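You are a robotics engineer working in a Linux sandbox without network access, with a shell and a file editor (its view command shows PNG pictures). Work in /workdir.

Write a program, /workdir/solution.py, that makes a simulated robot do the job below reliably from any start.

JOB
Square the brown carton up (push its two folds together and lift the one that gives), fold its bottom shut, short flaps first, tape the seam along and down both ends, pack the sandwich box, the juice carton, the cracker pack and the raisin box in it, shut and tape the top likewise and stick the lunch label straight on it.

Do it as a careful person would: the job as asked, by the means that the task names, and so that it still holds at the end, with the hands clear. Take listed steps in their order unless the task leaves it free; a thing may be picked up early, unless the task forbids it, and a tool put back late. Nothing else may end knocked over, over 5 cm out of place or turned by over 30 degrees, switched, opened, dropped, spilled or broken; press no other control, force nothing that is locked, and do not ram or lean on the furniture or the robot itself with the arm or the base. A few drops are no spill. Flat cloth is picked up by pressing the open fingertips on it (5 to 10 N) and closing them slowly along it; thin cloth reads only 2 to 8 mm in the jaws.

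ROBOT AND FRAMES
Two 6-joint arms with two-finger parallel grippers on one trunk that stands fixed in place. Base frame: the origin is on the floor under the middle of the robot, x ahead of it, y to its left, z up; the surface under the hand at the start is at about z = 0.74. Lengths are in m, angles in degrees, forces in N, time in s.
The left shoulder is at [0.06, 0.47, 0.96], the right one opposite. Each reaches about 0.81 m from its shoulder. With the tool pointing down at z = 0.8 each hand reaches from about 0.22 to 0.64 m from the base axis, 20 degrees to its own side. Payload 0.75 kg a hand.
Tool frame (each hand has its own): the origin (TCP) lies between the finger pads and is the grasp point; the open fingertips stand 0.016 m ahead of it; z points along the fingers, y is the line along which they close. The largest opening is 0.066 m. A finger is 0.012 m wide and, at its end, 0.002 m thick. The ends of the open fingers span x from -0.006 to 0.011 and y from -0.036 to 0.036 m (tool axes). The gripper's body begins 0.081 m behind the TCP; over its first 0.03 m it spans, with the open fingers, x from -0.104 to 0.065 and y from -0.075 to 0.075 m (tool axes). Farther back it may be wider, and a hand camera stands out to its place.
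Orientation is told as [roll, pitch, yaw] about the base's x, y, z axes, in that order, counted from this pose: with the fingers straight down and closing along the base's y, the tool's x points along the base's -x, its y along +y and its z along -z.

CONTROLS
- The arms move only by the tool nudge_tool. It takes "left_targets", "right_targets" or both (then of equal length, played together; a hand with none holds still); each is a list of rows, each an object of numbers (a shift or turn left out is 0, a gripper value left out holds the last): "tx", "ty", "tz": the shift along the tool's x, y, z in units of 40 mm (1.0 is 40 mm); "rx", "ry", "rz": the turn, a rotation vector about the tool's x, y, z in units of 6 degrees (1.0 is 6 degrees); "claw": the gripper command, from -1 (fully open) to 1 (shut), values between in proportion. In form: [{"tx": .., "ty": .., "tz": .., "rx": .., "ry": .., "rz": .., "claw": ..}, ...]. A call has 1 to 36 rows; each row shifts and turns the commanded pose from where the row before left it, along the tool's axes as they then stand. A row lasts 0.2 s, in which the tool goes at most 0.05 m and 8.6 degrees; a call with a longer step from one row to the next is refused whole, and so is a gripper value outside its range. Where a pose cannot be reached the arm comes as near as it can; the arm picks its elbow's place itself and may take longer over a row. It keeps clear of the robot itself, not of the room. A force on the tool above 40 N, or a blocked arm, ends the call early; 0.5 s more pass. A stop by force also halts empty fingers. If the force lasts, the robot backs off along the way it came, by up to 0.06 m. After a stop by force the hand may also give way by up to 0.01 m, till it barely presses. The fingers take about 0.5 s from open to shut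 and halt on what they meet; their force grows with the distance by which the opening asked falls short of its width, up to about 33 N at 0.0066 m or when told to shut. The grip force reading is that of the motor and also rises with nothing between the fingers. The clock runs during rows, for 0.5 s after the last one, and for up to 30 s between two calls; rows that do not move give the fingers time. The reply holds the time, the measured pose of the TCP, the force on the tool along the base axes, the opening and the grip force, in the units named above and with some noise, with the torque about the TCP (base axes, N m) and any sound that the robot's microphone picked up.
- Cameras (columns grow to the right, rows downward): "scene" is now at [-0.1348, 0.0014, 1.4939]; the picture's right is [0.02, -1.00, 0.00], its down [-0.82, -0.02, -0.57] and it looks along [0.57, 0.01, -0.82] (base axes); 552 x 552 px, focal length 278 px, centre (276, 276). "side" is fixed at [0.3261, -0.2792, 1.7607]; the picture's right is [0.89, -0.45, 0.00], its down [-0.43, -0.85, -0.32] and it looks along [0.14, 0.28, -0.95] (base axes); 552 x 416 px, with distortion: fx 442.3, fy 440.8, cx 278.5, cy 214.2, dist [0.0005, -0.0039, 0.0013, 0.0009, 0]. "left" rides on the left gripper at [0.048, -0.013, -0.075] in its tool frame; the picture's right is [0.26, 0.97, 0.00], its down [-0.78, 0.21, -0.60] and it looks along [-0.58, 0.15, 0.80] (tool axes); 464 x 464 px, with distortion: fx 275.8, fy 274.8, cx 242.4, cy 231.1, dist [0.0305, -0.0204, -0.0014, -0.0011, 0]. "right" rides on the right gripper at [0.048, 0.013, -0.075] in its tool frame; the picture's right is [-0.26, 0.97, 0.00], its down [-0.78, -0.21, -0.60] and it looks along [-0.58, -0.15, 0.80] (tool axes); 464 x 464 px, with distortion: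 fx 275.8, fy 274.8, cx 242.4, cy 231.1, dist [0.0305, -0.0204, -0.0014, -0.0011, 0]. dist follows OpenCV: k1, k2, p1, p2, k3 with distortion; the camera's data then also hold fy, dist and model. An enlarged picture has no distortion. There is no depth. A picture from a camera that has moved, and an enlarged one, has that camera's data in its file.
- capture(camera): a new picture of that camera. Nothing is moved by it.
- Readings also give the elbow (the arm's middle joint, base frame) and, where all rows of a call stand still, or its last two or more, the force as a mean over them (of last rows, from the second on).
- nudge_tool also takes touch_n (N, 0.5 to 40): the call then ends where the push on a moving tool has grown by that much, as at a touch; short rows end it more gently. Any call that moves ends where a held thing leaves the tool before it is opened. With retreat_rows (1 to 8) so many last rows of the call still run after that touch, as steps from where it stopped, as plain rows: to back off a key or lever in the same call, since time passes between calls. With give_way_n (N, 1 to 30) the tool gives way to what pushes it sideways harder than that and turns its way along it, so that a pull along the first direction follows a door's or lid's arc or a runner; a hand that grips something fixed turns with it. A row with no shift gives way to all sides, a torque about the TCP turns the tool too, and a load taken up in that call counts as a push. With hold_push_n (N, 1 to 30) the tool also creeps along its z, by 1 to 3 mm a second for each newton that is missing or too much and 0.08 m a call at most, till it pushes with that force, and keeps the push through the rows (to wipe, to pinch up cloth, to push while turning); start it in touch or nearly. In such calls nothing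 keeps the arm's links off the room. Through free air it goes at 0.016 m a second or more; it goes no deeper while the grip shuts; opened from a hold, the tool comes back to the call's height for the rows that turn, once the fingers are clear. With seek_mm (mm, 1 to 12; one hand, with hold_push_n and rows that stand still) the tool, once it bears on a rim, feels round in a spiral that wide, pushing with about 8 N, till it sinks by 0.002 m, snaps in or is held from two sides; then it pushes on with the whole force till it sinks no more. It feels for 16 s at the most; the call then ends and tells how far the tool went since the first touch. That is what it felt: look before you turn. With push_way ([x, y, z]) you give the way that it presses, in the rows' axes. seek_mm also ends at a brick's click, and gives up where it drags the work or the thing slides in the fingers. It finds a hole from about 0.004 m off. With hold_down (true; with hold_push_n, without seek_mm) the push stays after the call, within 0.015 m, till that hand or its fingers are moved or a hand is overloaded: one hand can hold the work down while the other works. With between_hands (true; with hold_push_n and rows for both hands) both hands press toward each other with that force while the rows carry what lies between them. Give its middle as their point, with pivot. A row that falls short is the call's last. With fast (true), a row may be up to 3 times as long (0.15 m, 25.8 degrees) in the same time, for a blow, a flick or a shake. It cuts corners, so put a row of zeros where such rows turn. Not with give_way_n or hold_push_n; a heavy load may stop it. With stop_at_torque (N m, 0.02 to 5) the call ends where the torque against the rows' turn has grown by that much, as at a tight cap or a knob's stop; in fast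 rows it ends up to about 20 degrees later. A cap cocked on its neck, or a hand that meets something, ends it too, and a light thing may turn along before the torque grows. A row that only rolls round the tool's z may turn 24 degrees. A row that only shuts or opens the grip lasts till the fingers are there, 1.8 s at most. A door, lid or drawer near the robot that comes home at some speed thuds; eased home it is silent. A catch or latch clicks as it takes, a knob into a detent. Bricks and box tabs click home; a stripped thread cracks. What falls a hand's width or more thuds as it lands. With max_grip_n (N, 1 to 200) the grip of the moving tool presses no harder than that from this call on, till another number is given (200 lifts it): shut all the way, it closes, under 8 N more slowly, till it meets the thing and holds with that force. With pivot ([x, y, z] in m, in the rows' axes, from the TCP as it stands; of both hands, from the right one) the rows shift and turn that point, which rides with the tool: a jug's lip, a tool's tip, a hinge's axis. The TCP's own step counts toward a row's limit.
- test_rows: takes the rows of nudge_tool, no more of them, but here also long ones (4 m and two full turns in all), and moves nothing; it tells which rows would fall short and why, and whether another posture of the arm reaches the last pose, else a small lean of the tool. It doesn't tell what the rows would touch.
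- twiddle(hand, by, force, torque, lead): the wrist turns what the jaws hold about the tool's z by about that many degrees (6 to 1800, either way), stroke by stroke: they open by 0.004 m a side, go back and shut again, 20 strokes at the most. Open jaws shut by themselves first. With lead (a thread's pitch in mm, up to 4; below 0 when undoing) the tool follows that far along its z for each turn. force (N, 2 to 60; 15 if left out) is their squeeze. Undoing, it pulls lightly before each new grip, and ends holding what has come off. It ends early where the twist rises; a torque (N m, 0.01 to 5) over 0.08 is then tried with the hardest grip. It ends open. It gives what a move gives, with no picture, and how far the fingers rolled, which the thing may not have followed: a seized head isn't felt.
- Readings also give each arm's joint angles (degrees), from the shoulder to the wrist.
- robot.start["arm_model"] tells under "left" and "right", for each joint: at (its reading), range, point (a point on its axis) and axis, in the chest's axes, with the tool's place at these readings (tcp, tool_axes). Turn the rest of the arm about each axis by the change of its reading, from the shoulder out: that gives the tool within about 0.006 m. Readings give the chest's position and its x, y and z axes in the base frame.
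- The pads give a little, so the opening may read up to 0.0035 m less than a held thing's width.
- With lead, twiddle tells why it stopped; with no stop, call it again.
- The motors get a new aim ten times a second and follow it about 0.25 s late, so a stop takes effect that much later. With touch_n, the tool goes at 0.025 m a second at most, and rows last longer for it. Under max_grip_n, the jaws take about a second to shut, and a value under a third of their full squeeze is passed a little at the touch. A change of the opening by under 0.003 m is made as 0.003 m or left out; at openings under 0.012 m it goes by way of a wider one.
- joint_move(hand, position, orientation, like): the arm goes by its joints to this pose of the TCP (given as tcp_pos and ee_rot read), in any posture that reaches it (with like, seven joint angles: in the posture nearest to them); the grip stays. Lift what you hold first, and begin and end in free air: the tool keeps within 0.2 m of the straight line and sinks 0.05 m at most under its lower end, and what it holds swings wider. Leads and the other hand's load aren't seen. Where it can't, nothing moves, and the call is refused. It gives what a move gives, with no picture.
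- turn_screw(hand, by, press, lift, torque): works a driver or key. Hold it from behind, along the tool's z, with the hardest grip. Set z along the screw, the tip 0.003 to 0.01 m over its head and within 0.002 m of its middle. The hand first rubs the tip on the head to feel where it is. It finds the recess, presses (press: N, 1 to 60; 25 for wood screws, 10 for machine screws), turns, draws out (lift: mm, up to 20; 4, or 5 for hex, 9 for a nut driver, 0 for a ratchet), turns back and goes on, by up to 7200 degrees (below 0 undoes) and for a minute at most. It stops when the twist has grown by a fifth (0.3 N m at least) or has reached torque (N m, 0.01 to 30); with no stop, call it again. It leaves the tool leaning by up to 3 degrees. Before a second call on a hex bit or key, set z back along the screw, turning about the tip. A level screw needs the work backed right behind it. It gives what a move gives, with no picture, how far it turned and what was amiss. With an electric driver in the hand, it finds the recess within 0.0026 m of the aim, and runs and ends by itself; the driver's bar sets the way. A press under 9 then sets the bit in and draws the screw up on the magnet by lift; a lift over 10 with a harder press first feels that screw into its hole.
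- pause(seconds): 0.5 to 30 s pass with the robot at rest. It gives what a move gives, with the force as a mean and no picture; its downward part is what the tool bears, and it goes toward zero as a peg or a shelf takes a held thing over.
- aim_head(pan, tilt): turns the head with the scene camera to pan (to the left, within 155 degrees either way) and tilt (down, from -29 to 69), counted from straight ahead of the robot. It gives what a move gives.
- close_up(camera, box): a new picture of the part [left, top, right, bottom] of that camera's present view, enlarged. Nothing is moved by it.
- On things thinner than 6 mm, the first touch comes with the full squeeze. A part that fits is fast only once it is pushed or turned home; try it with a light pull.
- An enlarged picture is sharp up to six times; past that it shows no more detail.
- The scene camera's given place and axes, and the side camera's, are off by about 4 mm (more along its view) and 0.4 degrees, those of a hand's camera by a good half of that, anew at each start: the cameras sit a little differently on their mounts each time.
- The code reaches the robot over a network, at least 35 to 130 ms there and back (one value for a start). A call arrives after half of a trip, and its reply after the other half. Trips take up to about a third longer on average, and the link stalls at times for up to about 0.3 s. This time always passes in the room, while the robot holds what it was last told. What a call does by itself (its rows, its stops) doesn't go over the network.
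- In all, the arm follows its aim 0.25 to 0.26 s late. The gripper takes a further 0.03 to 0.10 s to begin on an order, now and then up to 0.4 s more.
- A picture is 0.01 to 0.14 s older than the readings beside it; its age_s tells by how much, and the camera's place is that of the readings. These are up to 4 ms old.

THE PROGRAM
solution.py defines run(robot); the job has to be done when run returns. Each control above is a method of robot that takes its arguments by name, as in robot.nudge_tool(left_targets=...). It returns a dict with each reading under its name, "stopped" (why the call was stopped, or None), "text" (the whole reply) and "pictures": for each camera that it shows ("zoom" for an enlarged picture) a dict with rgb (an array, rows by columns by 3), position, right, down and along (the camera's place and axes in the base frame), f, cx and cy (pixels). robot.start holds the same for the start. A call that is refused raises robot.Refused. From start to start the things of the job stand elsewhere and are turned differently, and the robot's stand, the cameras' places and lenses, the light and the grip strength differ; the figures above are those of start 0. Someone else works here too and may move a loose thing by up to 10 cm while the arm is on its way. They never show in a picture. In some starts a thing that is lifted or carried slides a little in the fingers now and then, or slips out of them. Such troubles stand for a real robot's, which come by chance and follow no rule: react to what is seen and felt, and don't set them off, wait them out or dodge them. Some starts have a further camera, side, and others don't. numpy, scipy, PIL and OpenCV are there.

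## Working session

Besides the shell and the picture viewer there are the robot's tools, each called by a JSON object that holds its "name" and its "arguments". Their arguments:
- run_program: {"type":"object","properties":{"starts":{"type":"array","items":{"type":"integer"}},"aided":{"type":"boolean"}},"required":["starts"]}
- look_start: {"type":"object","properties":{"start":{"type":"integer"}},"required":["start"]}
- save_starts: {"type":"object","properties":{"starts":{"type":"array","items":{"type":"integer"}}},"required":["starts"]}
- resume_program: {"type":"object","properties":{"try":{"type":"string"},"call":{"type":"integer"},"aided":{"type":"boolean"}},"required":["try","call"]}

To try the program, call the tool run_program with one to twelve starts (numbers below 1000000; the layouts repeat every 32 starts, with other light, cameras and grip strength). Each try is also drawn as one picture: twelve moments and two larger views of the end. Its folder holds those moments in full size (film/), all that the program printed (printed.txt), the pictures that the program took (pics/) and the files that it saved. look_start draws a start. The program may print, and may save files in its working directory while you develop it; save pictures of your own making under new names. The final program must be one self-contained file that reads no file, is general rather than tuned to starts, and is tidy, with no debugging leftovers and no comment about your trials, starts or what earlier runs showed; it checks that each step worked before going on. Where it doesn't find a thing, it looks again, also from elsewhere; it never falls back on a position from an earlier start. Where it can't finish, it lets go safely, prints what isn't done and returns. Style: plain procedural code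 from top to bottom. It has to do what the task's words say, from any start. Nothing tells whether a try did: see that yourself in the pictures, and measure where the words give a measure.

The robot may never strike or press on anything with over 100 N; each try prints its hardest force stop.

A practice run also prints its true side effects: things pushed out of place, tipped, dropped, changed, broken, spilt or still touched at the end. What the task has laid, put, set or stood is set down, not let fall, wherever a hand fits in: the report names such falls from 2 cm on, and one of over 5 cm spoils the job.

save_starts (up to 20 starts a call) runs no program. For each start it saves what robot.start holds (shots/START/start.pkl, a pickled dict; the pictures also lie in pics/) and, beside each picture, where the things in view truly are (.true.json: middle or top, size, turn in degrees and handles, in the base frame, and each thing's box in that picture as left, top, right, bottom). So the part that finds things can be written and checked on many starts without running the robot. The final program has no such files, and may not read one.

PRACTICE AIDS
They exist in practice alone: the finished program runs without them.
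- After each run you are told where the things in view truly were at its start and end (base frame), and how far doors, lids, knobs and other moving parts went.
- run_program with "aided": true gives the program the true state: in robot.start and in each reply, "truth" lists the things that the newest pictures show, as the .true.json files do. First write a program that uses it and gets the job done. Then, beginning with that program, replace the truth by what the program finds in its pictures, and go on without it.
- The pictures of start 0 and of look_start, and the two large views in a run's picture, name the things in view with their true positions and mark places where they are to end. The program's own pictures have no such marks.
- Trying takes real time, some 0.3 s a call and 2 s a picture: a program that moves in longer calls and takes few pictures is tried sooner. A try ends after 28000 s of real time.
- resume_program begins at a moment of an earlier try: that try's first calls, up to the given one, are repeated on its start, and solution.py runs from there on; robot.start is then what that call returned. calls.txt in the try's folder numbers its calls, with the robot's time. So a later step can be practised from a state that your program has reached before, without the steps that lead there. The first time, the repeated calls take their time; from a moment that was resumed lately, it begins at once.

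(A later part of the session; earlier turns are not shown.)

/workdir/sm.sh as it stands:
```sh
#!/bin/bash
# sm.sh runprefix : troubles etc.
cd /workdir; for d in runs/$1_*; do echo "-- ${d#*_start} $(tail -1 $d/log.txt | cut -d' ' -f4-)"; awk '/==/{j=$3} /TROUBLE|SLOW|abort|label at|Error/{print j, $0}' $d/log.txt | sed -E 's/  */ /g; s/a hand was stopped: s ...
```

{"name": "run_program", "arguments": {"starts": [91,129,130,131,133,134], "aided": true}}

```text
start 91: the program ran to its end; ended at 992 s after 529 calls; force stops 0; side effects: none; picture: runs/108_start91/film.png
truly, at the start (base frame, m): brown carton middle [0.481, 0.081, 0.742], turned -89.0 degrees; sandwich box middle [0.569, 0.34, 0.764], turned -89.0 degrees; brown carton inside top [0.436, 0.08, 0.818], turned -89.0 degrees; juice carton middle [0.491, 0.339, 0.763], turned -89.0 degrees; cracker pack middle [0.418, 0.338, 0.758], turned -89.0 degrees; raisin box middle [0.348, 0.337, 0.755], turned -89.0 degrees; lunch label middle [0.51, -0.264, 0.815], turned -89.0 degrees; lunch tray middle [0.461, 0.339, 0.745], turned -89.0 degrees; brown carton left bottom flap middle [0.395, 0.11, 0.748], turned to 0.0 degrees (shut 90.0, open 0.0); brown carton back bottom flap middle [0.395, -0.07, 0.751], turned to 0.0 degrees (shut 90.0, open 0.0); brown carton left wall middle [0.48, 0.111, 0.748], turned to 2.0 degrees (shut 90.0, open 0.0); brown carton front bottom flap middle [0.392, 0.08, 0.742], turned to 0.0 degrees (shut 90.0, open 0.0); brown carton back wall middle [0.484, -0.069, 0.751], turned to 178.0 degrees (shut 90.0, open 0.0); brown carton left top flap middle [0.565, 0.113, 0.748], turned to 0.0 degrees (shut 90.0, open 0.0); brown carton front top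 flap middle [0.57, 0.083, 0.742], turned to 0.0 degrees (shut 90.0, open 0.0); brown carton back top flap middle [0.573, -0.067, 0.751], turned to 0.0 degrees (shut 90.0, open 0.0)
truly, at the end (base frame, m): brown carton middle [0.397, 0.021, 0.792], turned -30.0 degrees; sandwich box middle [0.306, -0.009, 0.767], turned 58.0 degrees; juice carton middle [0.415, -0.071, 0.766], turned 58.0 degrees; cracker pack middle [0.366, -0.036, 0.757], turned -122.0 degrees; raisin box middle [0.377, -0.02, 0.782], turned 58.0 degrees; lunch label middle [0.351, -0.069, 0.845], turned -121.0 degrees; red tape gun middle [0.337, -0.371, 0.769], turned -92.0 degrees; lunch tray middle [0.461, 0.339, 0.745], turned -89.0 degrees; brown carton back wall middle [0.325, -0.115, 0.792], turned to 92.5 degrees (shut 90.0, open 0.0); brown carton back top flap middle [0.344, -0.082, 0.843], turned to 90.0 degrees (shut 90.0, open 0.0)
truly, parts that move: brown carton left bottom flap turns from 90 (shut) to 0 (open) degrees: 0 at the start, 0 to 133.7 on the way, 89.7 at the end; brown carton back bottom flap turns from 90 (shut) to 0 (open) degrees: 0 at the start, -0.2 to 90.3 on the way, 90 at the end; brown carton left wall turns from 90 (shut) to 0 (open) degrees: 2 at the start, 2 to 135 on the way, 87.5 at the end; brown carton front bottom flap turns from 90 (shut) to 0 (open) degrees: 0 at the start, -2.8 to 90.3 on the way, 90 at the end; brown carton back wall turns from 90 (shut) to 0 (open) degrees: 178 at the start, 45 to 178 on the way, 92.5 at the end; brown carton left top flap turns from 90 (shut) to 0 (open) degrees: 0 at the start, 0 to 122.9 on the way, 89.9 at the end; brown carton front top flap turns from 90 (shut) to 0 (open) degrees: 0 at the start, -0.1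 to 90.3 on the way, 90.2 at the end; brown carton back top flap turns from 90 (shut) to 0 (open) degrees: 0 at the start, -2.4 to 90.3 on the way, 90 at the end
Starting the step anew, since the cracker pack has been moved.
The carton is packed, taped and labelled.

start 129: the program ran to its end; ended at 998 s after 518 calls; force stops 0; side effects: none; picture: runs/108_start129/film.png
truly, at the start (base frame, m): brown carton middle [0.397, 0.088, 0.742], turned -73.0 degrees; sandwich box middle [0.479, 0.525, 0.764], turned -38.0 degrees; brown carton inside top [0.354, 0.075, 0.818], turned -73.0 degrees; juice carton middle [0.431, 0.463, 0.763], turned -38.0 degrees; cracker pack middle [0.385, 0.406, 0.758], turned -38.0 degrees; raisin box middle [0.342, 0.351, 0.755], turned -38.0 degrees; lunch label middle [0.447, -0.247, 0.815], turned -95.0 degrees; brown carton front bottom flap middle [0.312, 0.061, 0.742], turned to 0.0 degrees (shut 90.0, open 0.0); brown carton left bottom flap middle [0.307, 0.091, 0.748], turned to 0.0 degrees (shut 90.0, open 0.0); brown carton back bottom flap middle [0.357, -0.082, 0.751], turned to 0.0 degrees (shut 90.0, open 0.0); brown carton left wall middle [0.388, 0.117, 0.748], turned to 2.0 degrees (shut 90.0, open 0.0); brown carton back wall middle [0.442, -0.055, 0.751], turned to 178.0 degrees (shut 90.0, open 0.0); brown carton left top flap middle [0.469, 0.142, 0.748], turned to 0.0 degrees (shut 90.0, open 0.0); brown carton front top flap middle [0.481, 0.115, 0.742], turned to 0.0 degrees (shut 90.0, open 0.0); lunch tray middle [0.412, 0.44, 0.745], turned -38.0 degrees; brown carton back top flap middle [0.526, -0.028, 0.751], turned to 0.0 degrees (shut 90.0, open 0.0)
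truly, at the end (base frame, m): brown carton middle [0.393, 0.022, 0.792], turned -29.0 degrees; sandwich box middle [0.301, -0.012, 0.767], turned 63.0 degrees; brown carton inside top [0.356, -0.045, 0.748], turned -29.0 degrees; juice carton middle [0.412, -0.069, 0.766], turned 60.0 degrees; cracker pack middle [0.362, -0.037, 0.757], turned -120.0 degrees; raisin box middle [0.372, -0.019, 0.782], turned -120.0 degrees; lunch label middle [0.356, -0.065, 0.845], turned -120.0 degrees; red tape gun middle [0.295, -0.329, 0.769], turned -93.0 degrees; lunch tray middle [0.412, 0.44, 0.745], turned -38.0 degrees; brown carton back wall middle [0.322, -0.114, 0.792], turned to 91.9 degrees (shut 90.0, open 0.0); brown carton back top flap middle [0.341, -0.081, 0.843], turned to 90.2 degrees (shut 90.0, open 0.0); label feeder middle [0.473, -0.249, 0.777], turned -96.0 degrees
truly, parts that move: brown carton front bottom flap turns from 90 (shut) to 0 (open) degrees: 0 at the start, -1.3 to 90.3 on the way, 90 at the end; brown carton left bottom flap turns from 90 (shut) to 0 (open) degrees: 0 at the start, 0 to 131.6 on the way, 89.7 at the end; brown carton back bottom flap turns from 90 (shut) to 0 (open) degrees: 0 at the start, 0 to 90.3 on the way, 90 at the end; brown carton left wall turns from 90 (shut) to 0 (open) degrees: 2 at the start, 2 to 135 on the way, 88.1 at the end; brown carton back wall turns from 90 (shut) to 0 (open) degrees: 178 at the start, 45 to 178 on the way, 91.9 at the end; brown carton left top flap turns from 90 (shut) to 0 (open) degrees: 0 at the start, 0 to 123.7 on the way, 89.9 at the end; brown carton front top flap turns from 90 (shut) to 0 (open) degrees: 0 at the start, -0.5 to 90.3 on the way, 90.2 at the end; brown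 carton back top flap turns from 90 (shut) to 0 (open) degrees: 0 at the start, -1.4 to 90.3 on the way, 90.2 at the end
The carton is packed, taped and labelled.

start 130: the program ran to its end; ended at 1036 s after 530 calls; force stops 0; side effects: none; picture: runs/108_start130/film.png
truly, at the start (base frame, m): brown carton middle [0.314, 0.016, 0.742], turned -100.0 degrees; sandwich box middle [0.466, 0.275, 0.764], turned -91.0 degrees; brown carton inside top [0.271, 0.024, 0.818], turned -100.0 degrees; juice carton middle [0.388, 0.276, 0.763], turned -91.0 degrees; cracker pack middle [0.315, 0.277, 0.758], turned -91.0 degrees; raisin box middle [0.245, 0.278, 0.755], turned -91.0 degrees; lunch label middle [0.412, -0.322, 0.815], turned -87.0 degrees; lunch tray middle [0.358, 0.277, 0.745], turned -91.0 degrees; brown carton back wall middle [0.288, -0.132, 0.751], turned to 178.0 degrees (shut 90.0, open 0.0); brown carton left wall middle [0.32, 0.046, 0.748], turned to 2.0 degrees (shut 90.0, open 0.0); brown carton back bottom flap middle [0.2, -0.116, 0.751], turned to 0.0 degrees (shut 90.0, open 0.0); brown carton front bottom flap middle [0.227, 0.032, 0.742], turned to 0.0 degrees (shut 90.0, open 0.0); brown carton left bottom flap middle [0.236, 0.061, 0.748], turned to 0.0 degrees (shut 90.0, open 0.0); brown carton back top flap middle [0.375, -0.147, 0.751], turned to 0.0 degrees (shut 90.0, open 0.0); brown carton front top flap middle [0.402, 0.0, 0.742], turned to 0.0 degrees (shut 90.0, open 0.0); brown carton left top flap middle [0.403, 0.031, 0.748], turned to 0.0 degrees (shut 90.0, open 0.0)
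truly, at the end (base frame, m): brown carton middle [0.376, -0.006, 0.792], turned -30.0 degrees; sandwich box middle [0.284, -0.038, 0.767], turned -120.0 degrees; brown carton inside top [0.337, -0.072, 0.748], turned -30.0 degrees; juice carton middle [0.394, -0.098, 0.766], turned -120.0 degrees; cracker pack middle [0.343, -0.066, 0.757], turned -120.0 degrees; raisin box middle [0.355, -0.042, 0.782], turned 61.0 degrees; lunch label middle [0.332, -0.089, 0.845], turned -120.0 degrees; red tape gun middle [0.288, -0.403, 0.769], turned -83.0 degrees; lunch tray middle [0.358, 0.277, 0.745], turned -91.0 degrees; label feeder middle [0.438, -0.321, 0.777], turned -87.0 degrees; brown carton back wall middle [0.304, -0.141, 0.792], turned to 92.3 degrees (shut 90.0, open 0.0); brown carton back top flap middle [0.323, -0.108, 0.843], turned to 90.1 degrees (shut 90.0, open 0.0); brown carton right top flap middle [0.399, -0.109, 0.839], turned to 89.9 degrees (shut 90.0, open 0.0)
truly, parts that move: brown carton back wall turns from 90 (shut) to 0 (open) degrees: 178 at the start, 45 to 178 on the way, 92.3 at the end; brown carton left wall turns from 90 (shut) to 0 (open) degrees: 2 at the start, 2 to 135 on the way, 87.7 at the end; brown carton back bottom flap turns from 90 (shut) to 0 (open) degrees: 0 at the start, 0 to 90.4 on the way, 90 at the end; brown carton front bottom flap turns from 90 (shut) to 0 (open) degrees: 0 at the start, -1.3 to 90.3 on the way, 90 at the end; brown carton left bottom flap turns from 90 (shut) to 0 (open) degrees: 0 at the start, 0 to 132.2 on the way, 89.7 at the end; brown carton back top flap turns from 90 (shut) to 0 (open) degrees: 0 at the start, -1.4 to 90.3 on the way, 90.1 at the end; brown carton front top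 flap turns from 90 (shut) to 0 (open) degrees: 0 at the start, -0.7 to 90.4 on the way, 90.2 at the end; brown carton left top flap turns from 90 (shut) to 0 (open) degrees: 0 at the start, 0 to 122.9 on the way, 89.9 at the end
The carton is packed, taped and labelled.

start 131: the program ran to its end; ended at 1027 s after 529 calls; force stops 0; side effects: none; picture: runs/108_start131/film.png
truly, at the start (base frame, m): brown carton middle [0.389, 0.138, 0.742], turned -83.0 degrees; sandwich box middle [0.406, 0.537, 0.764], turned -27.0 degrees; brown carton inside top [0.345, 0.133, 0.818], turned -83.0 degrees; juice carton middle [0.371, 0.467, 0.763], turned -27.0 degrees; cracker pack middle [0.338, 0.402, 0.758], turned -27.0 degrees; raisin box middle [0.307, 0.339, 0.755], turned -27.0 degrees; lunch label middle [0.444, -0.21, 0.815], turned -109.0 degrees; brown carton back bottom flap middle [0.319, -0.022, 0.751], turned to 0.0 degrees (shut 90.0, open 0.0); brown carton front bottom flap middle [0.301, 0.127, 0.742], turned to 0.0 degrees (shut 90.0, open 0.0); brown carton left bottom flap middle [0.301, 0.158, 0.748], turned to 0.0 degrees (shut 90.0, open 0.0); brown carton back wall middle [0.407, -0.011, 0.751], turned to 178.0 degrees (shut 90.0, open 0.0); brown carton left wall middle [0.386, 0.168, 0.748], turned to 2.0 degrees (shut 90.0, open 0.0); lunch tray middle [0.357, 0.44, 0.745], turned -27.0 degrees; brown carton back top flap middle [0.495, -0.001, 0.751], turned to 0.0 degrees (shut 90.0, open 0.0); brown carton front top flap middle [0.477, 0.148, 0.742], turned to 0.0 degrees (shut 90.0, open 0.0); brown carton left top flap middle [0.47, 0.178, 0.748], turned to 0.0 degrees (shut 90.0, open 0.0)
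truly, at the end (base frame, m): brown carton middle [0.371, 0.045, 0.792], turned -30.0 degrees; sandwich box middle [0.28, 0.015, 0.767], turned 60.0 degrees; juice carton middle [0.393, -0.046, 0.766], turned -121.0 degrees; cracker pack middle [0.344, -0.01, 0.757], turned -120.0 degrees; raisin box middle [0.351, 0.009, 0.782], turned 60.0 degrees; lunch label middle [0.324, -0.04, 0.845], turned -119.0 degrees; red tape gun middle [0.284, -0.299, 0.769], turned -93.0 degrees; lunch tray middle [0.357, 0.44, 0.745], turned -27.0 degrees; cane basket middle [0.495, -0.478, 0.76], turned -90.0 degrees; brown carton back wall middle [0.301, -0.092, 0.792], turned to 92.5 degrees (shut 90.0, open 0.0); red napkin middle [0.523, -0.495, 0.765], its own corners [[0.47, -0.403, 0.746], [0.47, -0.548, 0.747], [0.55, -0.587, 0.789], [0.584, -0.407, 0.746]], 35% lying open; brown carton back top flap middle [0.32, -0.059, 0.843], turned to 90.2 degrees (shut 90.0, open 0.0); label feeder middle [0.469, -0.218, 0.777], turned -109.0 degrees
truly, parts that move: brown carton back bottom flap turns from 90 (shut) to 0 (open) degrees: 0 at the start, 0 to 90.4 on the way, 90 at the end; brown carton front bottom flap turns from 90 (shut) to 0 (open) degrees: 0 at the start, -1.6 to 90.3 on the way, 90 at the end; brown carton left bottom flap turns from 90 (shut) to 0 (open) degrees: 0 at the start, 0 to 133.3 on the way, 89.7 at the end; brown carton back wall turns from 90 (shut) to 0 (open) degrees: 178 at the start, 45 to 178 on the way, 92.5 at the end; brown carton left wall turns from 90 (shut) to 0 (open) degrees: 2 at the start, 2 to 135 on the way, 87.5 at the end; brown carton back top flap turns from 90 (shut) to 0 (open) degrees: 0 at the start, -1.4 to 90.3 on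 the way, 90.2 at the end; brown carton front top flap turns from 90 (shut) to 0 (open) degrees: 0 at the start, -0.2 to 90.3 on the way, 90.2 at the end; brown carton left top flap turns from 90 (shut) to 0 (open) degrees: 0 at the start, 0 to 123 on the way, 89.9 at the end
The carton is packed, taped and labelled.

start 133: the program ran to its end; ended at 1230 s after 628 calls; force stops 2, the hardest at 49 N; side effects: none; picture: runs/108_start133/film.png
truly, at the start (base frame, m): brown carton middle [0.331, -0.054, 0.742], turned -115.0 degrees; sandwich box middle [0.475, 0.236, 0.764], turned -90.0 degrees; brown carton inside top [0.291, -0.035, 0.819], turned -115.0 degrees; juice carton middle [0.397, 0.237, 0.763], turned -90.0 degrees; cracker pack middle [0.324, 0.237, 0.758], turned -90.0 degrees; raisin box middle [0.254, 0.238, 0.755], turned -90.0 degrees; lunch label middle [0.438, -0.364, 0.815], turned -97.0 degrees; lunch tray middle [0.367, 0.237, 0.745], turned -90.0 degrees; brown carton back wall middle [0.267, -0.19, 0.751], turned to 178.0 degrees (shut 90.0, open 0.0); brown carton back top flap middle [0.347, -0.228, 0.751], turned to 0.0 degrees (shut 90.0, open 0.0); brown carton left wall middle [0.344, -0.027, 0.749], turned to 2.0 degrees (shut 90.0, open 0.0); brown carton front top flap middle [0.411, -0.092, 0.742], turned to 0.0 degrees (shut 90.0, open 0.0); brown carton left top flap middle [0.421, -0.063, 0.749], turned to 0.0 degrees (shut 90.0, open 0.0); brown carton back bottom flap middle [0.187, -0.152, 0.751], turned to 0.0 degrees (shut 90.0, open 0.0); brown carton front bottom flap middle [0.251, -0.016, 0.742], turned to 0.0 degrees (shut 90.0, open 0.0); brown carton left bottom flap middle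 [0.267, 0.009, 0.749], turned to 0.0 degrees (shut 90.0, open 0.0)
truly, at the end (base frame, m): brown carton middle [0.377, -0.007, 0.792], turned -28.0 degrees; sandwich box middle [0.289, -0.043, 0.767], turned 62.0 degrees; brown carton inside top [0.341, -0.075, 0.748], turned -28.0 degrees; juice carton middle [0.401, -0.096, 0.766], turned 64.0 degrees; cracker pack middle [0.351, -0.066, 0.757], turned 63.0 degrees; raisin box middle [0.363, -0.046, 0.782], turned -119.0 degrees; lunch label middle [0.335, -0.094, 0.845], turned -118.0 degrees; red tape gun middle [0.297, -0.445, 0.769], turned -92.0 degrees; lunch tray middle [0.372, 0.28, 0.745], turned -91.0 degrees; label feeder middle [0.463, -0.367, 0.777], turned -97.0 degrees; brown carton back wall middle [0.311, -0.146, 0.792], turned to 92.6 degrees (shut 90.0, open 0.0); brown carton back top flap middle [0.329, -0.112, 0.843], turned to 90.2 degrees (shut 90.0, open 0.0); brown carton right top flap middle [0.404, -0.11, 0.839], turned to 89.9 degrees (shut 90.0, open 0.0); brown carton left top flap middle [0.284, -0.043, 0.839], turned to 89.9 degrees (shut 90.0, open 0.0)
truly, parts that move: brown carton back wall turns from 90 (shut) to 0 (open) degrees: 178 at the start, 45 to 178 on the way, 92.6 at the end; brown carton back top flap turns from 90 (shut) to 0 (open) degrees: 0 at the start, -1.9 to 90.3 on the way, 90.2 at the end; brown carton left wall turns from 90 (shut) to 0 (open) degrees: 2 at the start, 2 to 135 on the way, 87.4 at the end; brown carton front top flap turns from 90 (shut) to 0 (open) degrees: 0 at the start, -0.1 to 90.3 on the way, 90.2 at the end; brown carton left top flap turns from 90 (shut) to 0 (open) degrees: 0 at the start, 0 to 121.8 on the way, 89.9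 at the end; brown carton back bottom flap turns from 90 (shut) to 0 (open) degrees: 0 at the start, -1.2 to 90.4 on the way, 90 at the end; brown carton front bottom flap turns from 90 (shut) to 0 (open) degrees: 0 at the start, -2.3 to 90.3 on the way, 90 at the end; brown carton left bottom flap turns from 90 (shut) to 0 (open) degrees: 0 at the start, -4.2 to 136 on the way, 89.7 at the end
Starting the step anew, since a move was cut short (stopped in row 12 (left hand): the force on the tool passed its limit at 40 N (the readings are from after the stop)).
Starting the step anew, since a move was cut short (stopped in row 4 (right hand): the force on the tool passed its limit at 49 N (the readings are from after the stop)).
The carton is packed, taped and labelled.

start 134: the program ran to its end; ended at 1078 s after 552 calls; force stops 0; side effects: none; picture: runs/108_start134/film.png
truly, at the start (base frame, m): brown carton middle [0.469, -0.058, 0.742], turned -111.0 degrees; sandwich box middle [0.574, 0.123, 0.764], turned -175.0 degrees; brown carton inside top [0.428, -0.042, 0.818], turned -111.0 degrees; juice carton middle [0.568, 0.201, 0.763], turned -175.0 degrees; cracker pack middle [0.561, 0.274, 0.758], turned -175.0 degrees; raisin box middle [0.556, 0.343, 0.755], turned -175.0 degrees; lunch label middle [0.558, -0.363, 0.815], turned -98.0 degrees; brown carton back bottom flap middle [0.333, -0.166, 0.751], turned to 0.0 degrees (shut 90.0, open 0.0); brown carton left bottom flap middle [0.4, 0.001, 0.748], turned to 0.0 degrees (shut 90.0, open 0.0); lunch tray middle [0.565, 0.231, 0.745], turned -175.0 degrees; brown carton front bottom flap middle [0.386, -0.026, 0.742], turned to 0.0 degrees (shut 90.0, open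 0.0); brown carton back wall middle [0.416, -0.198, 0.751], turned to 178.0 degrees (shut 90.0, open 0.0); brown carton left wall middle [0.48, -0.029, 0.748], turned to 2.0 degrees (shut 90.0, open 0.0); brown carton back top flap middle [0.499, -0.229, 0.751], turned to 0.0 degrees (shut 90.0, open 0.0); brown carton left top flap middle [0.559, -0.059, 0.748], turned to 0.0 degrees (shut 90.0, open 0.0); brown carton front top flap middle [0.552, -0.089, 0.742], turned to 0.0 degrees (shut 90.0, open 0.0)
truly, at the end (base frame, m): brown carton middle [0.399, 0.022, 0.792], turned -30.0 degrees; sandwich box middle [0.304, -0.007, 0.767], turned 59.0 degrees; brown carton inside top [0.361, -0.044, 0.748], turned -30.0 degrees; juice carton middle [0.419, -0.068, 0.766], turned 57.0 degrees; cracker pack middle [0.366, -0.035, 0.757], turned -119.0 degrees; raisin box middle [0.377, -0.019, 0.782], turned -120.0 degrees; lunch label middle [0.351, -0.062, 0.845], turned -120.0 degrees; red tape gun middle [0.403, -0.472, 0.769], turned -80.0 degrees; brown carton back wall middle [0.326, -0.113, 0.792], turned to 91.8 degrees (shut 90.0, open 0.0); brown carton back top flap middle [0.345, -0.08, 0.843], turned to 90.2 degrees (shut 90.0, open 0.0)
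truly, parts that move: brown carton back bottom flap turns from 90 (shut) to 0 (open) degrees: 0 at the start, 0 to 90.3 on the way, 90 at the end; brown carton left bottom flap turns from 90 (shut) to 0 (open) degrees: 0 at the start, 0 to 136.3 on the way, 89.7 at the end; brown carton front bottom flap turns from 90 (shut) to 0 (open) degrees: 0 at the start, -1.3 to 90.3 on the way, 90 at the end; brown carton back wall turns from 90 (shut) to 0 (open) degrees: 178 at the start, 45 to 178 on the way, 91.8 at the end; brown carton left wall turns from 90 (shut) to 0 (open) degrees: 2 at the start, 2 to 135 on the way, 88.2 at the end; brown carton back top flap turns from 90 (shut) to 0 (open) degrees: 0 at the start, -1.4 to 90.3 on the way, 90.2 at the end; brown carton left top flap turns from 90 (shut) to 0 (open) degrees: 0 at the start, 0 to 126.8 on the way, 89.9 at the end; brown carton front top flap turns from 90 (shut) to 0 (open) degrees: 0 at the start, 0 to 90.3 on the way, 90.2 at the end
The carton is packed, taped and labelled.
```

```bash
cd /workdir; ./sm.sh 108 | cut -c1-220; cut -c1-190 runs/108_start133/log.txt | sed -n 1,75p
```

```text
-- 129 t=997 cpu=48
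2 [106] TROUBLE astray left [-0.002 0.003 0.007]
17 [518] label at [ 0.008 -0.02 1.125] label [ 10. -17. 53.] yaw -1.0 0 [0.844, 0.845] n518
-- 130 t=1035 cpu=51
17 [530] label at [ 0.001 -0.02 2. ] label [ 3. -17. 53.] yaw 0.0 0 [0.845, 0.846] n530
-- 131 t=1026 cpu=61
17 [529] label at [-0.002 -0.023 1.5 ] label [ 2. -20. 53.] yaw 1.0 0 [0.845, 0.846] n529
-- 133 t=1229 cpu=58
1 [97] TROUBLE a move was cut short (stopped in row 12 (left hand): the force on the tool passed its limit at 
1 [110] TROUBLE a move was cut short (stopped in row 4 (right hand): the force on the tool passed its limit at
17 [628] label at [ 0.001 -0.021 1.5 ] label [ 4. -20. 53.] yaw 0.0 0 [0.845, 0.845] n628
-- 134 t=1078 cpu=51
17 [552] label at [ 0. -0.022 2. ] label [ 0. -20. 53.] yaw 0.0 0 [0.845, 0.846] n552
-- 91 t=992 cpu=46
11 [318] TROUBLE the cracker pack has been moved
17 [529] label at [ 0.004 -0.026 0.125] label [ 5. -24. 53.] yaw -1.0 0 [0.845, 0.845] n529
[0] == 0 get_ready  t=0 cpu=0
[44] calibrated 0.939
[60] == 1 square_up  t=120 cpu=4
[62] seen on its side [ 0.29  -0.123] [-116   88    0    0    0    0] 0.010 | m[ 0.299 -0.122  0.746] y-115.0 t0 rw=2
[65] room 0.172
[65] here [   0.291   -0.123 -115.543    0.06 ] 27075.502
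[65] place [  0.355  -0.1   -93.      0.12 ] 4.920
[65] place [-0.022  0.037] 4.420
[65] hold left (-0.02, np.float64(-50.0), 12) 0
[66] hold right (0.05, np.float64(50.0), 12) 0
[69] confirm [-1.  0.  0.] 55
[70]  l p[0.328 0.009 0.766] d[0.2 2.4 0.4] a0.2 F[ 0.6  1.8 14.6] w0.0661 q[ 57  44  82   7  43 -21]
[70]  r p[ 0.294 -0.229  0.77 ] d[-0.8 -1.9  1.1] a0.4 F[-2.5 -1.8 21.7] w0.0661 q[ 50  18 133 -17  16  40]
[72] lag [5. 2.] [-1. -1.]
[73] lag [2. 3.] [-1.  0.]
[77] seen on its side [ 0.355 -0.099] [-93  88   0   0   0   0] 0.000 | m[ 0.364 -0.098  0.746] y-93.0 t0 rw=2
[80] room 0.171
[80] here [  0.356  -0.099 -92.813   0.12 ] 4.744
[80] place [  0.355  -0.1   -93.      0.12 ] 4.920
[84] confirm [-1.  0.  0.] -57
[88] table 1.100 [-9.2 10.9 15.5]
[91] table 2.500 [-9.8 -7.7 19.8]
[93]  l p[0.363 0.087 0.759] d[0.6 1.3 0.1] a0.2 F[-4.7  6.5  2.3] w0.0 q[ 47  35 104  23  21  28]
[93]  r p[ 0.347 -0.257  0.777] d[-0.3 -1.2 -1.7] a0.3 F[-5.2 -4.2  2.8] w0.0661 q[ 29  19 135  64  14 -28]
[97] STOP stopped in row 12 (left hand): the force on the tool passed its limit at 40 N (the readings are from after the stop); the commande
[97] TROUBLE a move was cut short (stopped in row 12 (left hand): the force on the tool passed its limit at 40 N (the readings are from after the stop))
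[103] heard: thud
[106] seen on its side [ 0.371 -0.145] [-93  75   0   0   0   0] 0.100 | m[ 0.372 -0.138  0.784] y-96.0 t12 rw=2
[107] seen on its side [ 0.373 -0.147] [-92  77   0   0   0   0] 0.100 | m[ 0.372 -0.138  0.784] y-96.0 t12 rw=2
[110] STOP stopped in row 4 (right hand): the force on the tool passed its limit at 49 N (the readings are from after the stop); the commande
[110] TROUBLE a move was cut short (stopped in row 4 (right hand): the force on the tool passed its limit at 49 N (the readings are from after the stop))
[119] seen on its side [ 0.372 -0.147] [-92  76   0   0   0   0] 0.110 | m[ 0.372 -0.138  0.784] y-96.0 t12 rw=2
[120] seen on its side [ 0.371 -0.145] [-93  75   0   0   0   0] 0.100 | m[ 0.372 -0.138  0.784] y-96.0 t12 rw=2
[124] confirm [1. 3. 1.] 162
[128] table 1.500 [-2.4  4.2  6.4]
[130]  l p[0.386 0.052 0.756] d[ 7.1 15.  -3.1] a1.2 F[-11.4  20.3   8. ] w0.0 q[48 41 92 16 28 36]
[130]  r p[ 0.364 -0.306  0.811] d[ 2.3 -6.9  2.4] a2.3 F[-17.2 -13.7  19.6] w0.0661 q[ 19  11 136  49  21 -18]
[143] seen on its side [0.391 0.01 ] [-89  88   0   0   0   0] 0.000 | m[0.398 0.012 0.746] y-89.0 t0 
[146] room 0.171
[146] here [  0.39    0.011 -89.491   0.11 ] 6041.686
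[146] place [  0.355  -0.1   -93.      0.12 ] 4.920
[146] place [ 0.056 -0.06 ] 204.480
[146] hold left (-0.02, np.float64(-75.0), 12) 40
[147] hold right (-0.02, np.float64(50.0), 12) 0
[150] confirm [1. 0. 0.] 66
[151]  l p[0.364 0.144 0.766] d[-3.9  0.6 -0.1] a0.6 F[-2.3  0.7 11.9] w0.0661 q[ 43  32 106  13  32 -40]
[151]  r p[ 0.368 -0.085  0.769] d[-1.2 -2.7  0.8] a0.5 F[-1.9 -2.3 12.3] w0.0661 q[53 37 95 -3 34  4]
[153] lag [-3. -3.] [-0. -0.]
[154] lag [-3. -3.] [ 0. -0.]
[158] seen on its side [ 0.355 -0.1  ] [-93  88   0   0   0   0] 0.000 | m[ 0.363 -0.098  0.746] y-93.0 t0 rw=2
[161] room 0.171
[161] here [  0.355  -0.1   -92.824   0.12 ] 4.849
[161] place [  0.355  -0.1   -93.      0.12 ] 4.920
[165] confirm [ 0.  0. -0.] 68
[169] table 1.200 [-6.9  7.5 12.8]
[172] table 2.600 [-9.  -8.6 22.4]
[174]  l p[0.363 0.086 0.76 ] d[1.1 0.8 1.2] a0.1 F[-4.7  5.5  2.5] w0.0 q[ 47  35 104  22  22  29]
[174]  r p[ 0.345 -0.257  0.778] d[-2.2 -1.4 -0.8] a0.2 F[-5.4 -4.3  3.2] w0.0661 q[ 29  18 136  67  14 -30]
[189] seen on its side [ 0.352 -0.15 ] [-92   1   0   0   0   0] 0.010 | m[ 0.359 -0.148  0.819] y-92.0 t0 rw=89
[189] == 2 stand_bottom_up  t=369 cpu=19
[190] seen on its side [ 0.352 -0.15 ] [-92   1   0   0   0   0] 0.010 3592 | m[ 0.359 -0.148  0.819] y-92.0 t0 rw=89
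[190] place [  0.365  -0.01  -90.   ] 0.000
[198] confirm [0. 0. 0.] 0
[211] seen bottom up [ 0.362 -0.011] [-88   2   2   1   0   1] 0.010 7958 | m[ 0.368 -0.01   0.866] y-88.0 t90 lw=88 rw=88
[211] == 3 fold_short_flaps bottom up t=421 cpu=21
[212] seen bottom up [ 0.363 -0.011] [-88   2   2   1  -1   2] 0.010 | m[ 0.368 -0.01   0.866] y-88.0 t90 lw=88 rw=88
[215] confirm [0. 0. 0.] 0
[222] seen bottom up [ 0.366 -0.012] [-88   2  82  86  -2   3] 0.000 | m[ 0.369 -0.01   0.866] y-88.0 t90 lbf=82 lw=88 rbf=80 rw=88
[222] == 4 turn_for_taping bottom up t=455 cpu=23
[223] seen bottom up [ 0.366 -0.012] [-88   2  82  86  -2   3] 0.000 | m[ 0.369 -0.01   0.866] y-88.0 t90 lbf=82 lw=88 rbf=80 rw=88
[223] here 247625.681
[223] place [  0.335  -0.09  -28.   ] 0.990
[223] place [0. 0.] 0.000
[226] confirm [0. 0. 0.] 0
[228] flap 0.002
```

```bash
cd /workdir && cat src/45_square.py
```

```text
# ---------------------------------------------- squaring up and turning over

OUTER_TIP = vec(0.002, -0.033, 0.016)


def on_flat(hand, flat, across, azimuth, lean):
    """The open fingertips on the flat carton."""
    point, way = vec(-0.13, across, 0.01) if hand == "left" else vec(0.09, across, 0.013), flat[2] + 90 + azimuth
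    return tip_at(placed(lying(flat, TABLE), point), axes(heading(way, lean), y=heading(way + 90)))


def drag_flat(flat, goal):
    def cost(x):
        ground = footprint(x, FLAT)
        return crowding(ground, 0.025, ("carton", "gun handle")) + crowding(ground) / 30 + lack(x[0] - S["edge"], 0.05) / 3

    places, ways = bowed_way(flat, goal, cost), {}
    for h in HANDS:
        holds = product((-0.02, 0, 0.02, 0.05), SIDE[h] * vec(50, 25, 0, 75), (12, 24, 36))
        hold = min(holds, key=lambda hold: strain(h, [on_flat(h, x, *hold) for x in places[::2]]) + hold[2])
        note("hold", h, hold, round(strain(h, [on_flat(h, x, *hold) for x in places[::2]])))
        ways[h] = [on_flat(h, x, *hold) for x in places]
        approach(h, [shifted(ways[h][0], 0.06 * Z)] + ways[h], grip=0.066)
    move(*[shifted(way[0], 0.012 * Z) for way in ways.values()])
    confirm_carton()
    move(*[way[0] for way in ways.values()], speed=0.04, push={h: -6 * Z for h in HANDS}, least=3)
    st()
    ends = {h: pose_of(h)[0] + way[-1][0] - way[0][0] for h, way in ways.items()}
    move(*ways.values(), speed=0.05)
    for _ in range(2):  # the arms trail behind under the friction
        move(*[shifted(aim_of(h), np.clip(ends[h] - pose_of(h)[0], -0.01, 0.01) * (1, 1, 0)) for h in HANDS], speed=0.03)
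        note("lag", *[(1000 * (ends[h] - pose_of(h)[0]))[:2].round() for h in HANDS])
    move(*[shifted(way[-1], 0.07 * Z) for way in ways.values()], push={h: 0 * Z for h in HANDS})


def leaning(lean):
    return axes(vec(sind(lean), 0.15, -cosd(lean)), x=-Y)


def slid(angle, slide):
    """How far the bottom wall has been pushed to the right when the short walls are at this angle."""
    return np.interp(angle, slide[1:], (0, slide[0]))


def at_left_fold(flat, slide, angle, gap=0.0):
    point = vec(-0.18 + slid(angle, slide) - gap, 0, np.interp(angle, (14, 32, 60), (0.002, 0.007, 0.012)))
    return compose(lying(flat, TABLE), tip_at(point, leaning(np.interp(angle, (15, 50, 88), (20, 22, 43)))))


def at_right_fold(flat, slide, angle, gap=0.0, lean=-24):
    point = vec(0.03 + slid(angle, slide) + SHORT * cosd(angle) + gap, 0, np.interp(angle, (14, 40), (0.002, CARD)) + SHORT * sind(angle))
    return compose(lying(flat, TABLE), (point - leaning(lean) @ OUTER_TIP, leaning(lean)))


def squaring_ways(flat, slide, first=2):
    angles = np.linspace(first, 88, 4)
    return {"left": [at_left_fold(flat, slide, first, 0.015)] + [at_left_fold(flat, slide, a) for a in angles],
            "right": [at_right_fold(flat, slide, first, 0.015)] + [at_right_fold(flat, slide, a) for a in angles]
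            + [at_right_fold(flat, slide, a, lean=-18) for a in (110, 134)]}


def moved_along(x, by):
    return x[:3] + np.r_[by * heading(x[2])[:2], 0]


def squaring_cost(x):
    flat, slide = x[:3], (x[3], 32, 80)
    room = 2 * crowding(footprint(flat, FLAT), 0.03)
    support = 10 * lack(placed(lying(flat, TABLE), np.array([(-0.18, -0.05, 0), (0.18, -0.05, 0)]))[:, 0].min() - S["edge"], 0.005)
    tube = lying(moved_along(flat, x[3] - SHORT / 2), ON_SIDE)
    clamps = {h: [compose(tube, clamping(h, FIRST_ROLL, gap)) for gap in (0, 0.02)] for h in HANDS}
    return room + support + strains(squaring_ways(flat, slide)) + strains(clamps) + 10 * lack(0.14 - x[3], 0)


def feel_table(hand, pose):
    """Touch the table under this pose with a fingertip; returns how much higher it lies than thought."""
    down = (TABLE - placed(pose, S["point"][hand])[2]) * Z
    go(hand, shifted(pose, down + 0.008 * Z), speed=0.04)
    check_free(hand, 0.006)
    free = force_on(hand)[2]
    for height in (0.002, 0, -0.002):
        go(hand, shifted(pose, down + height * Z), speed=0.02)
        if force_on(hand)[2] > free + 12:
            break
    higher = placed(pose_of(hand), S["point"][hand])[2] - TABLE
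    note("table", round(1000 * higher, 1), force_on(hand))
    return np.clip(higher + 0.0005, -0.003, 0.006) * Z


def push_folds(flat, first, distance):
    """Push the folds together till the right one rises, lift it, and bend the walls on till they stay square."""
    slide, u = (distance, max(first, 32), max(first + 10, 80)), heading(flat[2])
    S["point"]["right"] = OUTER_TIP
    ways = squaring_ways(flat, slide, first)
    for h, way in ways.items():
        approach(h, [shifted(way[0], 0.08 * Z)] + way, grip=0 if h == "left" else 0.066)
    move(*[shifted(way[0], 0.018 * Z) for way in ways.values()], speed=0.08)
    confirm_carton()
    lift = {h: feel_table(h, way[0]) if h == "left" or first < 5 else 0 * Z for h, way in ways.items()}
    reach = max((way[0][0] - shoulder(h))[0] * norm((way[0][0] - shoulder(h))[:2]) for h, way in ways.items())
    firm = min(20, 3.2 / reach)  # a farther arm gives way more

    def left(angle, gap=0.0):
        return shifted(at_left_fold(flat, slide, angle, gap), lift["left"])

    def right(angle, gap=0.0, lean=-24):
        return shifted(at_right_fold(flat, slide, angle, gap, lean), lift["right"])

    move(left(first, 0.015), right(first, 0.015), speed=0.05)
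    move(left(first), right(first), speed=0.03)
    st()
    for angles, squeeze, press, options in (((2,), firm, 0, dict(least=8, rest=3)), ((6, 14), firm, 0, dict(speed=0.03, rest=2)),
                                            ((20, 26, 32), 6, 3, dict(speed=0.06)), ((42, 52, 62, 72, 80, 88), 2, 4, dict(speed=0.06))):
        angles = [a for a in angles if a >= first]
        if angles:
            move([left(a) for a in angles], [right(a) for a in angles], push={"left": squeeze * u, "right": -squeeze * u - press * Z}, **options)
            watch(angles[-1])
    go("right", right(88, lean=-18), push=-1.5 * u - 9 * Z, least=3)
    go("left", shifted(left(88, 0.02), 0.01 * Z), push=0 * Z)
    step("left", 0.15 * Z - 0.05 * u)
    note_carton("on its side", moved_along(flat, distance - SHORT / 2))
    park("left")
    arc = [right(a, lean=-18) for a in np.linspace(88, 134, 7)]
    go("right", arc[1:], push=-u - 5 * Z, speed=0.07)
    call("pause", seconds=20)
    watch("over")
    go("right", arc[-2::-1], push=-4 * Z, speed=0.07)
    step("right", 0.02 * Z, push=0 * Z)
    S["point"]["right"] = 0.016 * Z
    step("right", 0.06 * Z + 0.08 * u)


def square_up():
    see_carton("on its side")
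    if abs(S["skew"]) < 7:
        return True
    if S["skew"] > 82:
        note_carton("on its side", find_flat_carton()[0], 88)
    x, angle = S["carton"], 90 - S["skew"]
    if angle > 2:
        flat, first = moved_along(x, SHORT / 2 * (1 - cosd(angle))), min(angle, 75)

        def cost(slide):
            ground = footprint(moved_along(flat, slide - SHORT / 2), (END, TIP))
            return slide + 4 * crowding(ground) + strains(squaring_ways(flat, (slide, first, first + 10), first))

        return push_folds(flat, first, min(np.arange(0, 0.13, 0.01), key=cost))
    make_room()
    here = min((np.r_[x, slide] for slide in np.arange(0.13, 0, -0.01)), key=lambda place: squaring_cost(place) + 10 * abs(place[3] - 0.12))
    note("here", here, squaring_cost(here))
    there = best_place(squaring_cost, vec(max(0.39, S["edge"] + 0.08), 0.02, -90, 0.12), (0.02, 0.02, 6, 0.02))
    apart = norm((here - there)[:3] * (1, 1, 0.003))
    if apart > 0.06 or (apart > 0.005 and squaring_cost(here) > squaring_cost(there) + 2 + 8 * S["drags"]):
        drag_flat(x, there[:3])
        S["drags"] += 1
        note_carton("on its side", there, 88)
    else:
        S["drags"] = 0
        push_folds(x, 2, here[3])


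# Half the distance between the clamped walls, the place held on them, the height of the origin while it rolls,
# and how far the hands lean back at first.
FIRST_ROLL, SECOND_ROLL = (END, vec(0, -0.012, 0.038), TABLE + 0.165, 45), (FLANK, vec(0, -0.02, 0.02), TABLE + 0.183, 25)


def clamping(hand, roll, gap=0.0):
    """The open fingertips on a wall, in axes whose x runs from the left hand to the right one."""
    s, up = -SIDE[hand], rx(roll[3]) @ Z
    return tip_at(roll[1] - s * (roll[0] + gap) * X, axes(s * cosd(9) * X - sind(9) * up, x=-up))


def clamp_ways(frames, roll):
    """The hands' ways as they close in on the carton, take it through these frames and draw back."""
    gaps = [0.015] + [0] * len(frames) + [0.02]
    return {h: [compose(frame, clamping(h, roll, gap)) for frame, gap in zip(frames[:1] + frames + frames[-1:], gaps)] for h in HANDS}


def rolled(start, end, roll):
    """The frames of a carton that is lifted, has its near side turned up and is set down."""
    frames = [start]
    for t in np.linspace(0, 1, 7):
        p, R = blend(start, end, t)
        frames.append((vec(p[0], p[1], roll[2]), R @ rx(-90 * t)))
    return frames + [(end[0] - 0.004 * Z, end[1] @ rx(-90))]


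def carry_carton(frames, roll):
    ways, a, b = clamp_ways(frames, roll), frames[0][1][:, 0], frames[-1][1][:, 0]
    for h in HANDS:
        approach(h, [shifted(ways[h][0], 0.1 * Z + 0.01 * SIDE[h] * a)] + ways[h], grip=0.066)
    move(*[way[0] for way in ways.values()])
    confirm_carton()
    move(*[way[1] for way in ways.values()], speed=0.04)
    move(*[way[1] for way in ways.values()], push={"left": 10 * a, "right": -10 * a}, least=3)
    watch("clamped")
    move(*[way[2:-2] for way in ways.values()], speed=0.08, push={"left": 10 * b, "right": -10 * b})
    watch("rolled")
    move(*[way[-2] for way in ways.values()], speed=0.05)
    watch("set down")
    move(*[way[-1] for way in ways.values()], push={h: 0 * Z for h in HANDS}, speed=0.06)
    move(*[shifted(ways[h][-1], 0.13 * Z + 0.02 * SIDE[h] * b) for h in HANDS])


def stand_bottom_up():
    if see_carton("on its side", "bottom up") == "bottom up":
        return True
    if abs(S["skew"]) > 12:
        square_up()
        return False
    start = lying(moved_along(S["carton"], FIRST_ROLL[1][2] * sind(S["skew"])), ON_SIDE)

    def cost(x):
        carton = lying(x, ON_FLAPS)
        return cramped(x, 0.08) + strains(clamp_ways(rolled(start, carton, FIRST_ROLL), FIRST_ROLL)) + creasing_cost(carton, 140)

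    goal = best_place(cost, vec(max(0.365, S["edge"] + 0.085), -0.01, -90), (0.02, 0.02, 6))
    carry_carton(rolled(start, lying(goal, ON_FLAPS), FIRST_ROLL), FIRST_ROLL)
    note_carton("bottom up", goal)


LEFT_FLAP = tip_at(vec(0, 0.077, 0.0925), axes(-cosd(30) * Z - sind(30) * X, x=-X))
NEAR_FLAP = [tip_at(vec(0.01, -0.077, 0.096), axes(-cosd(lean) * Z - sind(lean) * X, x=X)) for lean in (11, 24)]


def righting_way(x, goal):
    """The left hand's way as it takes the carton by a long flap from lying on its end to standing upright."""
    corners, way = slab(vec(-END, -FLANK, -LID), 2 * END * X, 2 * FLANK * Y, (LID + TIP) * Z), []
    for t in np.linspace(0, 1, 9):
        p, R = blend(compose(lying(x, ON_END), TOWARD_ROBOT), lying(goal + (0, 0, 180), ON_BOTTOM), t)
        way.append(compose((vec(p[0], p[1], TABLE - (corners @ R[2]).min() + 0.012 * abs(sind(180 * t)) ** 0.5), R), LEFT_FLAP))
    return [compose(way[0], (-0.06 * Z, np.eye(3)))] + way


def packing_place():
    return vec(max(0.36, S["edge"] + 0.085), 0, -105)


def lay_on_end():
    if see_carton("bottom up", "on its end") == "on its end":
        return True
    start = lying((*S["carton"][:2], wrap(S["carton"][2] + 20, 180) - 110), ON_FLAPS)

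    def cost(x):
        ways = clamp_ways(rolled(start, lying(x - (0, 0, 90), ON_END), SECOND_ROLL), SECOND_ROLL)
        return cramped(x - (0.03, 0, 0), 0.06) + strains(ways) + strain("left", righting_way(x, packing_place())[:5])

    goal = best_place(cost, vec(max(0.425, S["edge"] + 0.11), 0, -10), (0.02, 0.02, 6))
    carry_carton(rolled(start, lying(goal - (0, 0, 90), ON_END), SECOND_ROLL), SECOND_ROLL)
    note_carton("on its end", goal)


def stand_upright():
    if see_carton("on its end", "upright") == "upright":
        return True
    x = S["carton"]

    def cost(goal):
        carton = lying(goal, ON_BOTTOM)
        mark("carton", carton, (-END, -FLANK, 0), (END, FLANK, TIP))
        packing = sum(strain("left", stowing_way(lying(goal + (0, 0, 180), ON_BOTTOM), name)[::2])
                      + min(easiest_grasp(name, S["at"][name])[0], 25) for name in PACKS)
        return cramped(goal, 0.07) + strain("left", righting_way(x, goal)) + packing + creasing_cost(carton, 130)

    goal = best_place(cost, packing_place(), (0.02, 0.02, 6))
    note_carton("on its end", x, S["skew"], S["flaps"])
    way = righting_way(x, goal)
    approach("left", way, grip=0.05)
    pinch_flap("left", way[1])
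    go("left", way[2:], speed=0.08, spin=25)
    watch("righted")
    note_carton("upright", goal)
    jaws("left", 0.03)
    step("left", 0.07 * Z)


def pinch_flap(hand, grasp):
    go(hand, compose(grasp, (-0.045 * Z, np.eye(3))))
    confirm_carton()
    go(hand, grasp, speed=0.07)
    jaws(hand, 0, 4)
    note("flap", width_of(hand))
```

```bash
cd /workdir && ls runs/108_start133/pics | grep -v json | sed -n '22,48p' | tr '\n' ' '; sed -n 90,112p runs/108_start133/calls.txt | cut -c1-260; cat sh.py
```

```text
059_zoom.png 060_zoom.png 061_zoom.png 062_zoom.png 063_zoom.png 065_left.png 068_left.png 069_zoom.png 070_zoom.png 071_zoom.png 072_zoom.png 073_zoom.png 074_zoom.png 076_zoom.png 077_zoom.png 078_zoom.png 079_zoom.png 084_zoom.png 094_zoom.png 095_zoom.png 096_zoom.png 097_zoom.png 102_zoom.png 127_zoom.png 128_zoom.png 142_zoom.png 143_zoom.png 90 167.1 s nudge_tool
91 167.9 s nudge_tool
92 168.9 s nudge_tool
93 170.2 s nudge_tool
94 173.0 s nudge_tool
95 175.2 s nudge_tool
96 177.1 s nudge_tool
97 179.9 s nudge_tool
98 180.8 s joint_move
99 182.2 s nudge_tool
100 184.1 s nudge_tool
101 184.9 s joint_move
102 186.1 s nudge_tool
103 188.0 s nudge_tool
104 191.1 s nudge_tool
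105 193.2 s nudge_tool
106 193.3 s close_up
107 193.8 s close_up
108 197.4 s nudge_tool
109 199.8 s nudge_tool
110 201.6 s nudge_tool
111 202.4 s joint_move
112 203.9 s nudge_tool
import sys,cv2,numpy as np
run=sys.argv[1]; ims=[]; W=400
for n in sys.argv[2:]:
    import glob
    p=glob.glob('runs/%s/pics/%s*.png'%(run,n if '_' in n else n+'_'))+glob.glob('runs/%s/film/%s*.png'%(run,n.lstrip('f')))*n.startswith('f')
    im=cv2.imread(p[0]); s=W/max(im.shape[:2]); im=cv2.resize(im,None,fx=s,fy=s,interpolation=cv2.INTER_AREA)
    c=np.zeros((W,W,3),np.uint8); c[:im.shape[0],:im.shape[1]]=im[:W,:W]
    cv2.putText(c,n,(3,14),0,.5,(0,255,255),1); ims.append(c)
while len(ims)%4: ims.append(np.zeros((W,W,3),np.uint8))
cv2.imwrite('v/a.png',np.vstack([np.hstack(ims[i:i+4]) for i in range(0,len(ims),4)]))
```

```bash
cd /workdir && python3 sh.py 108_start133 079 084 094 102 127 142 060 143
```

```text
(no output)
```

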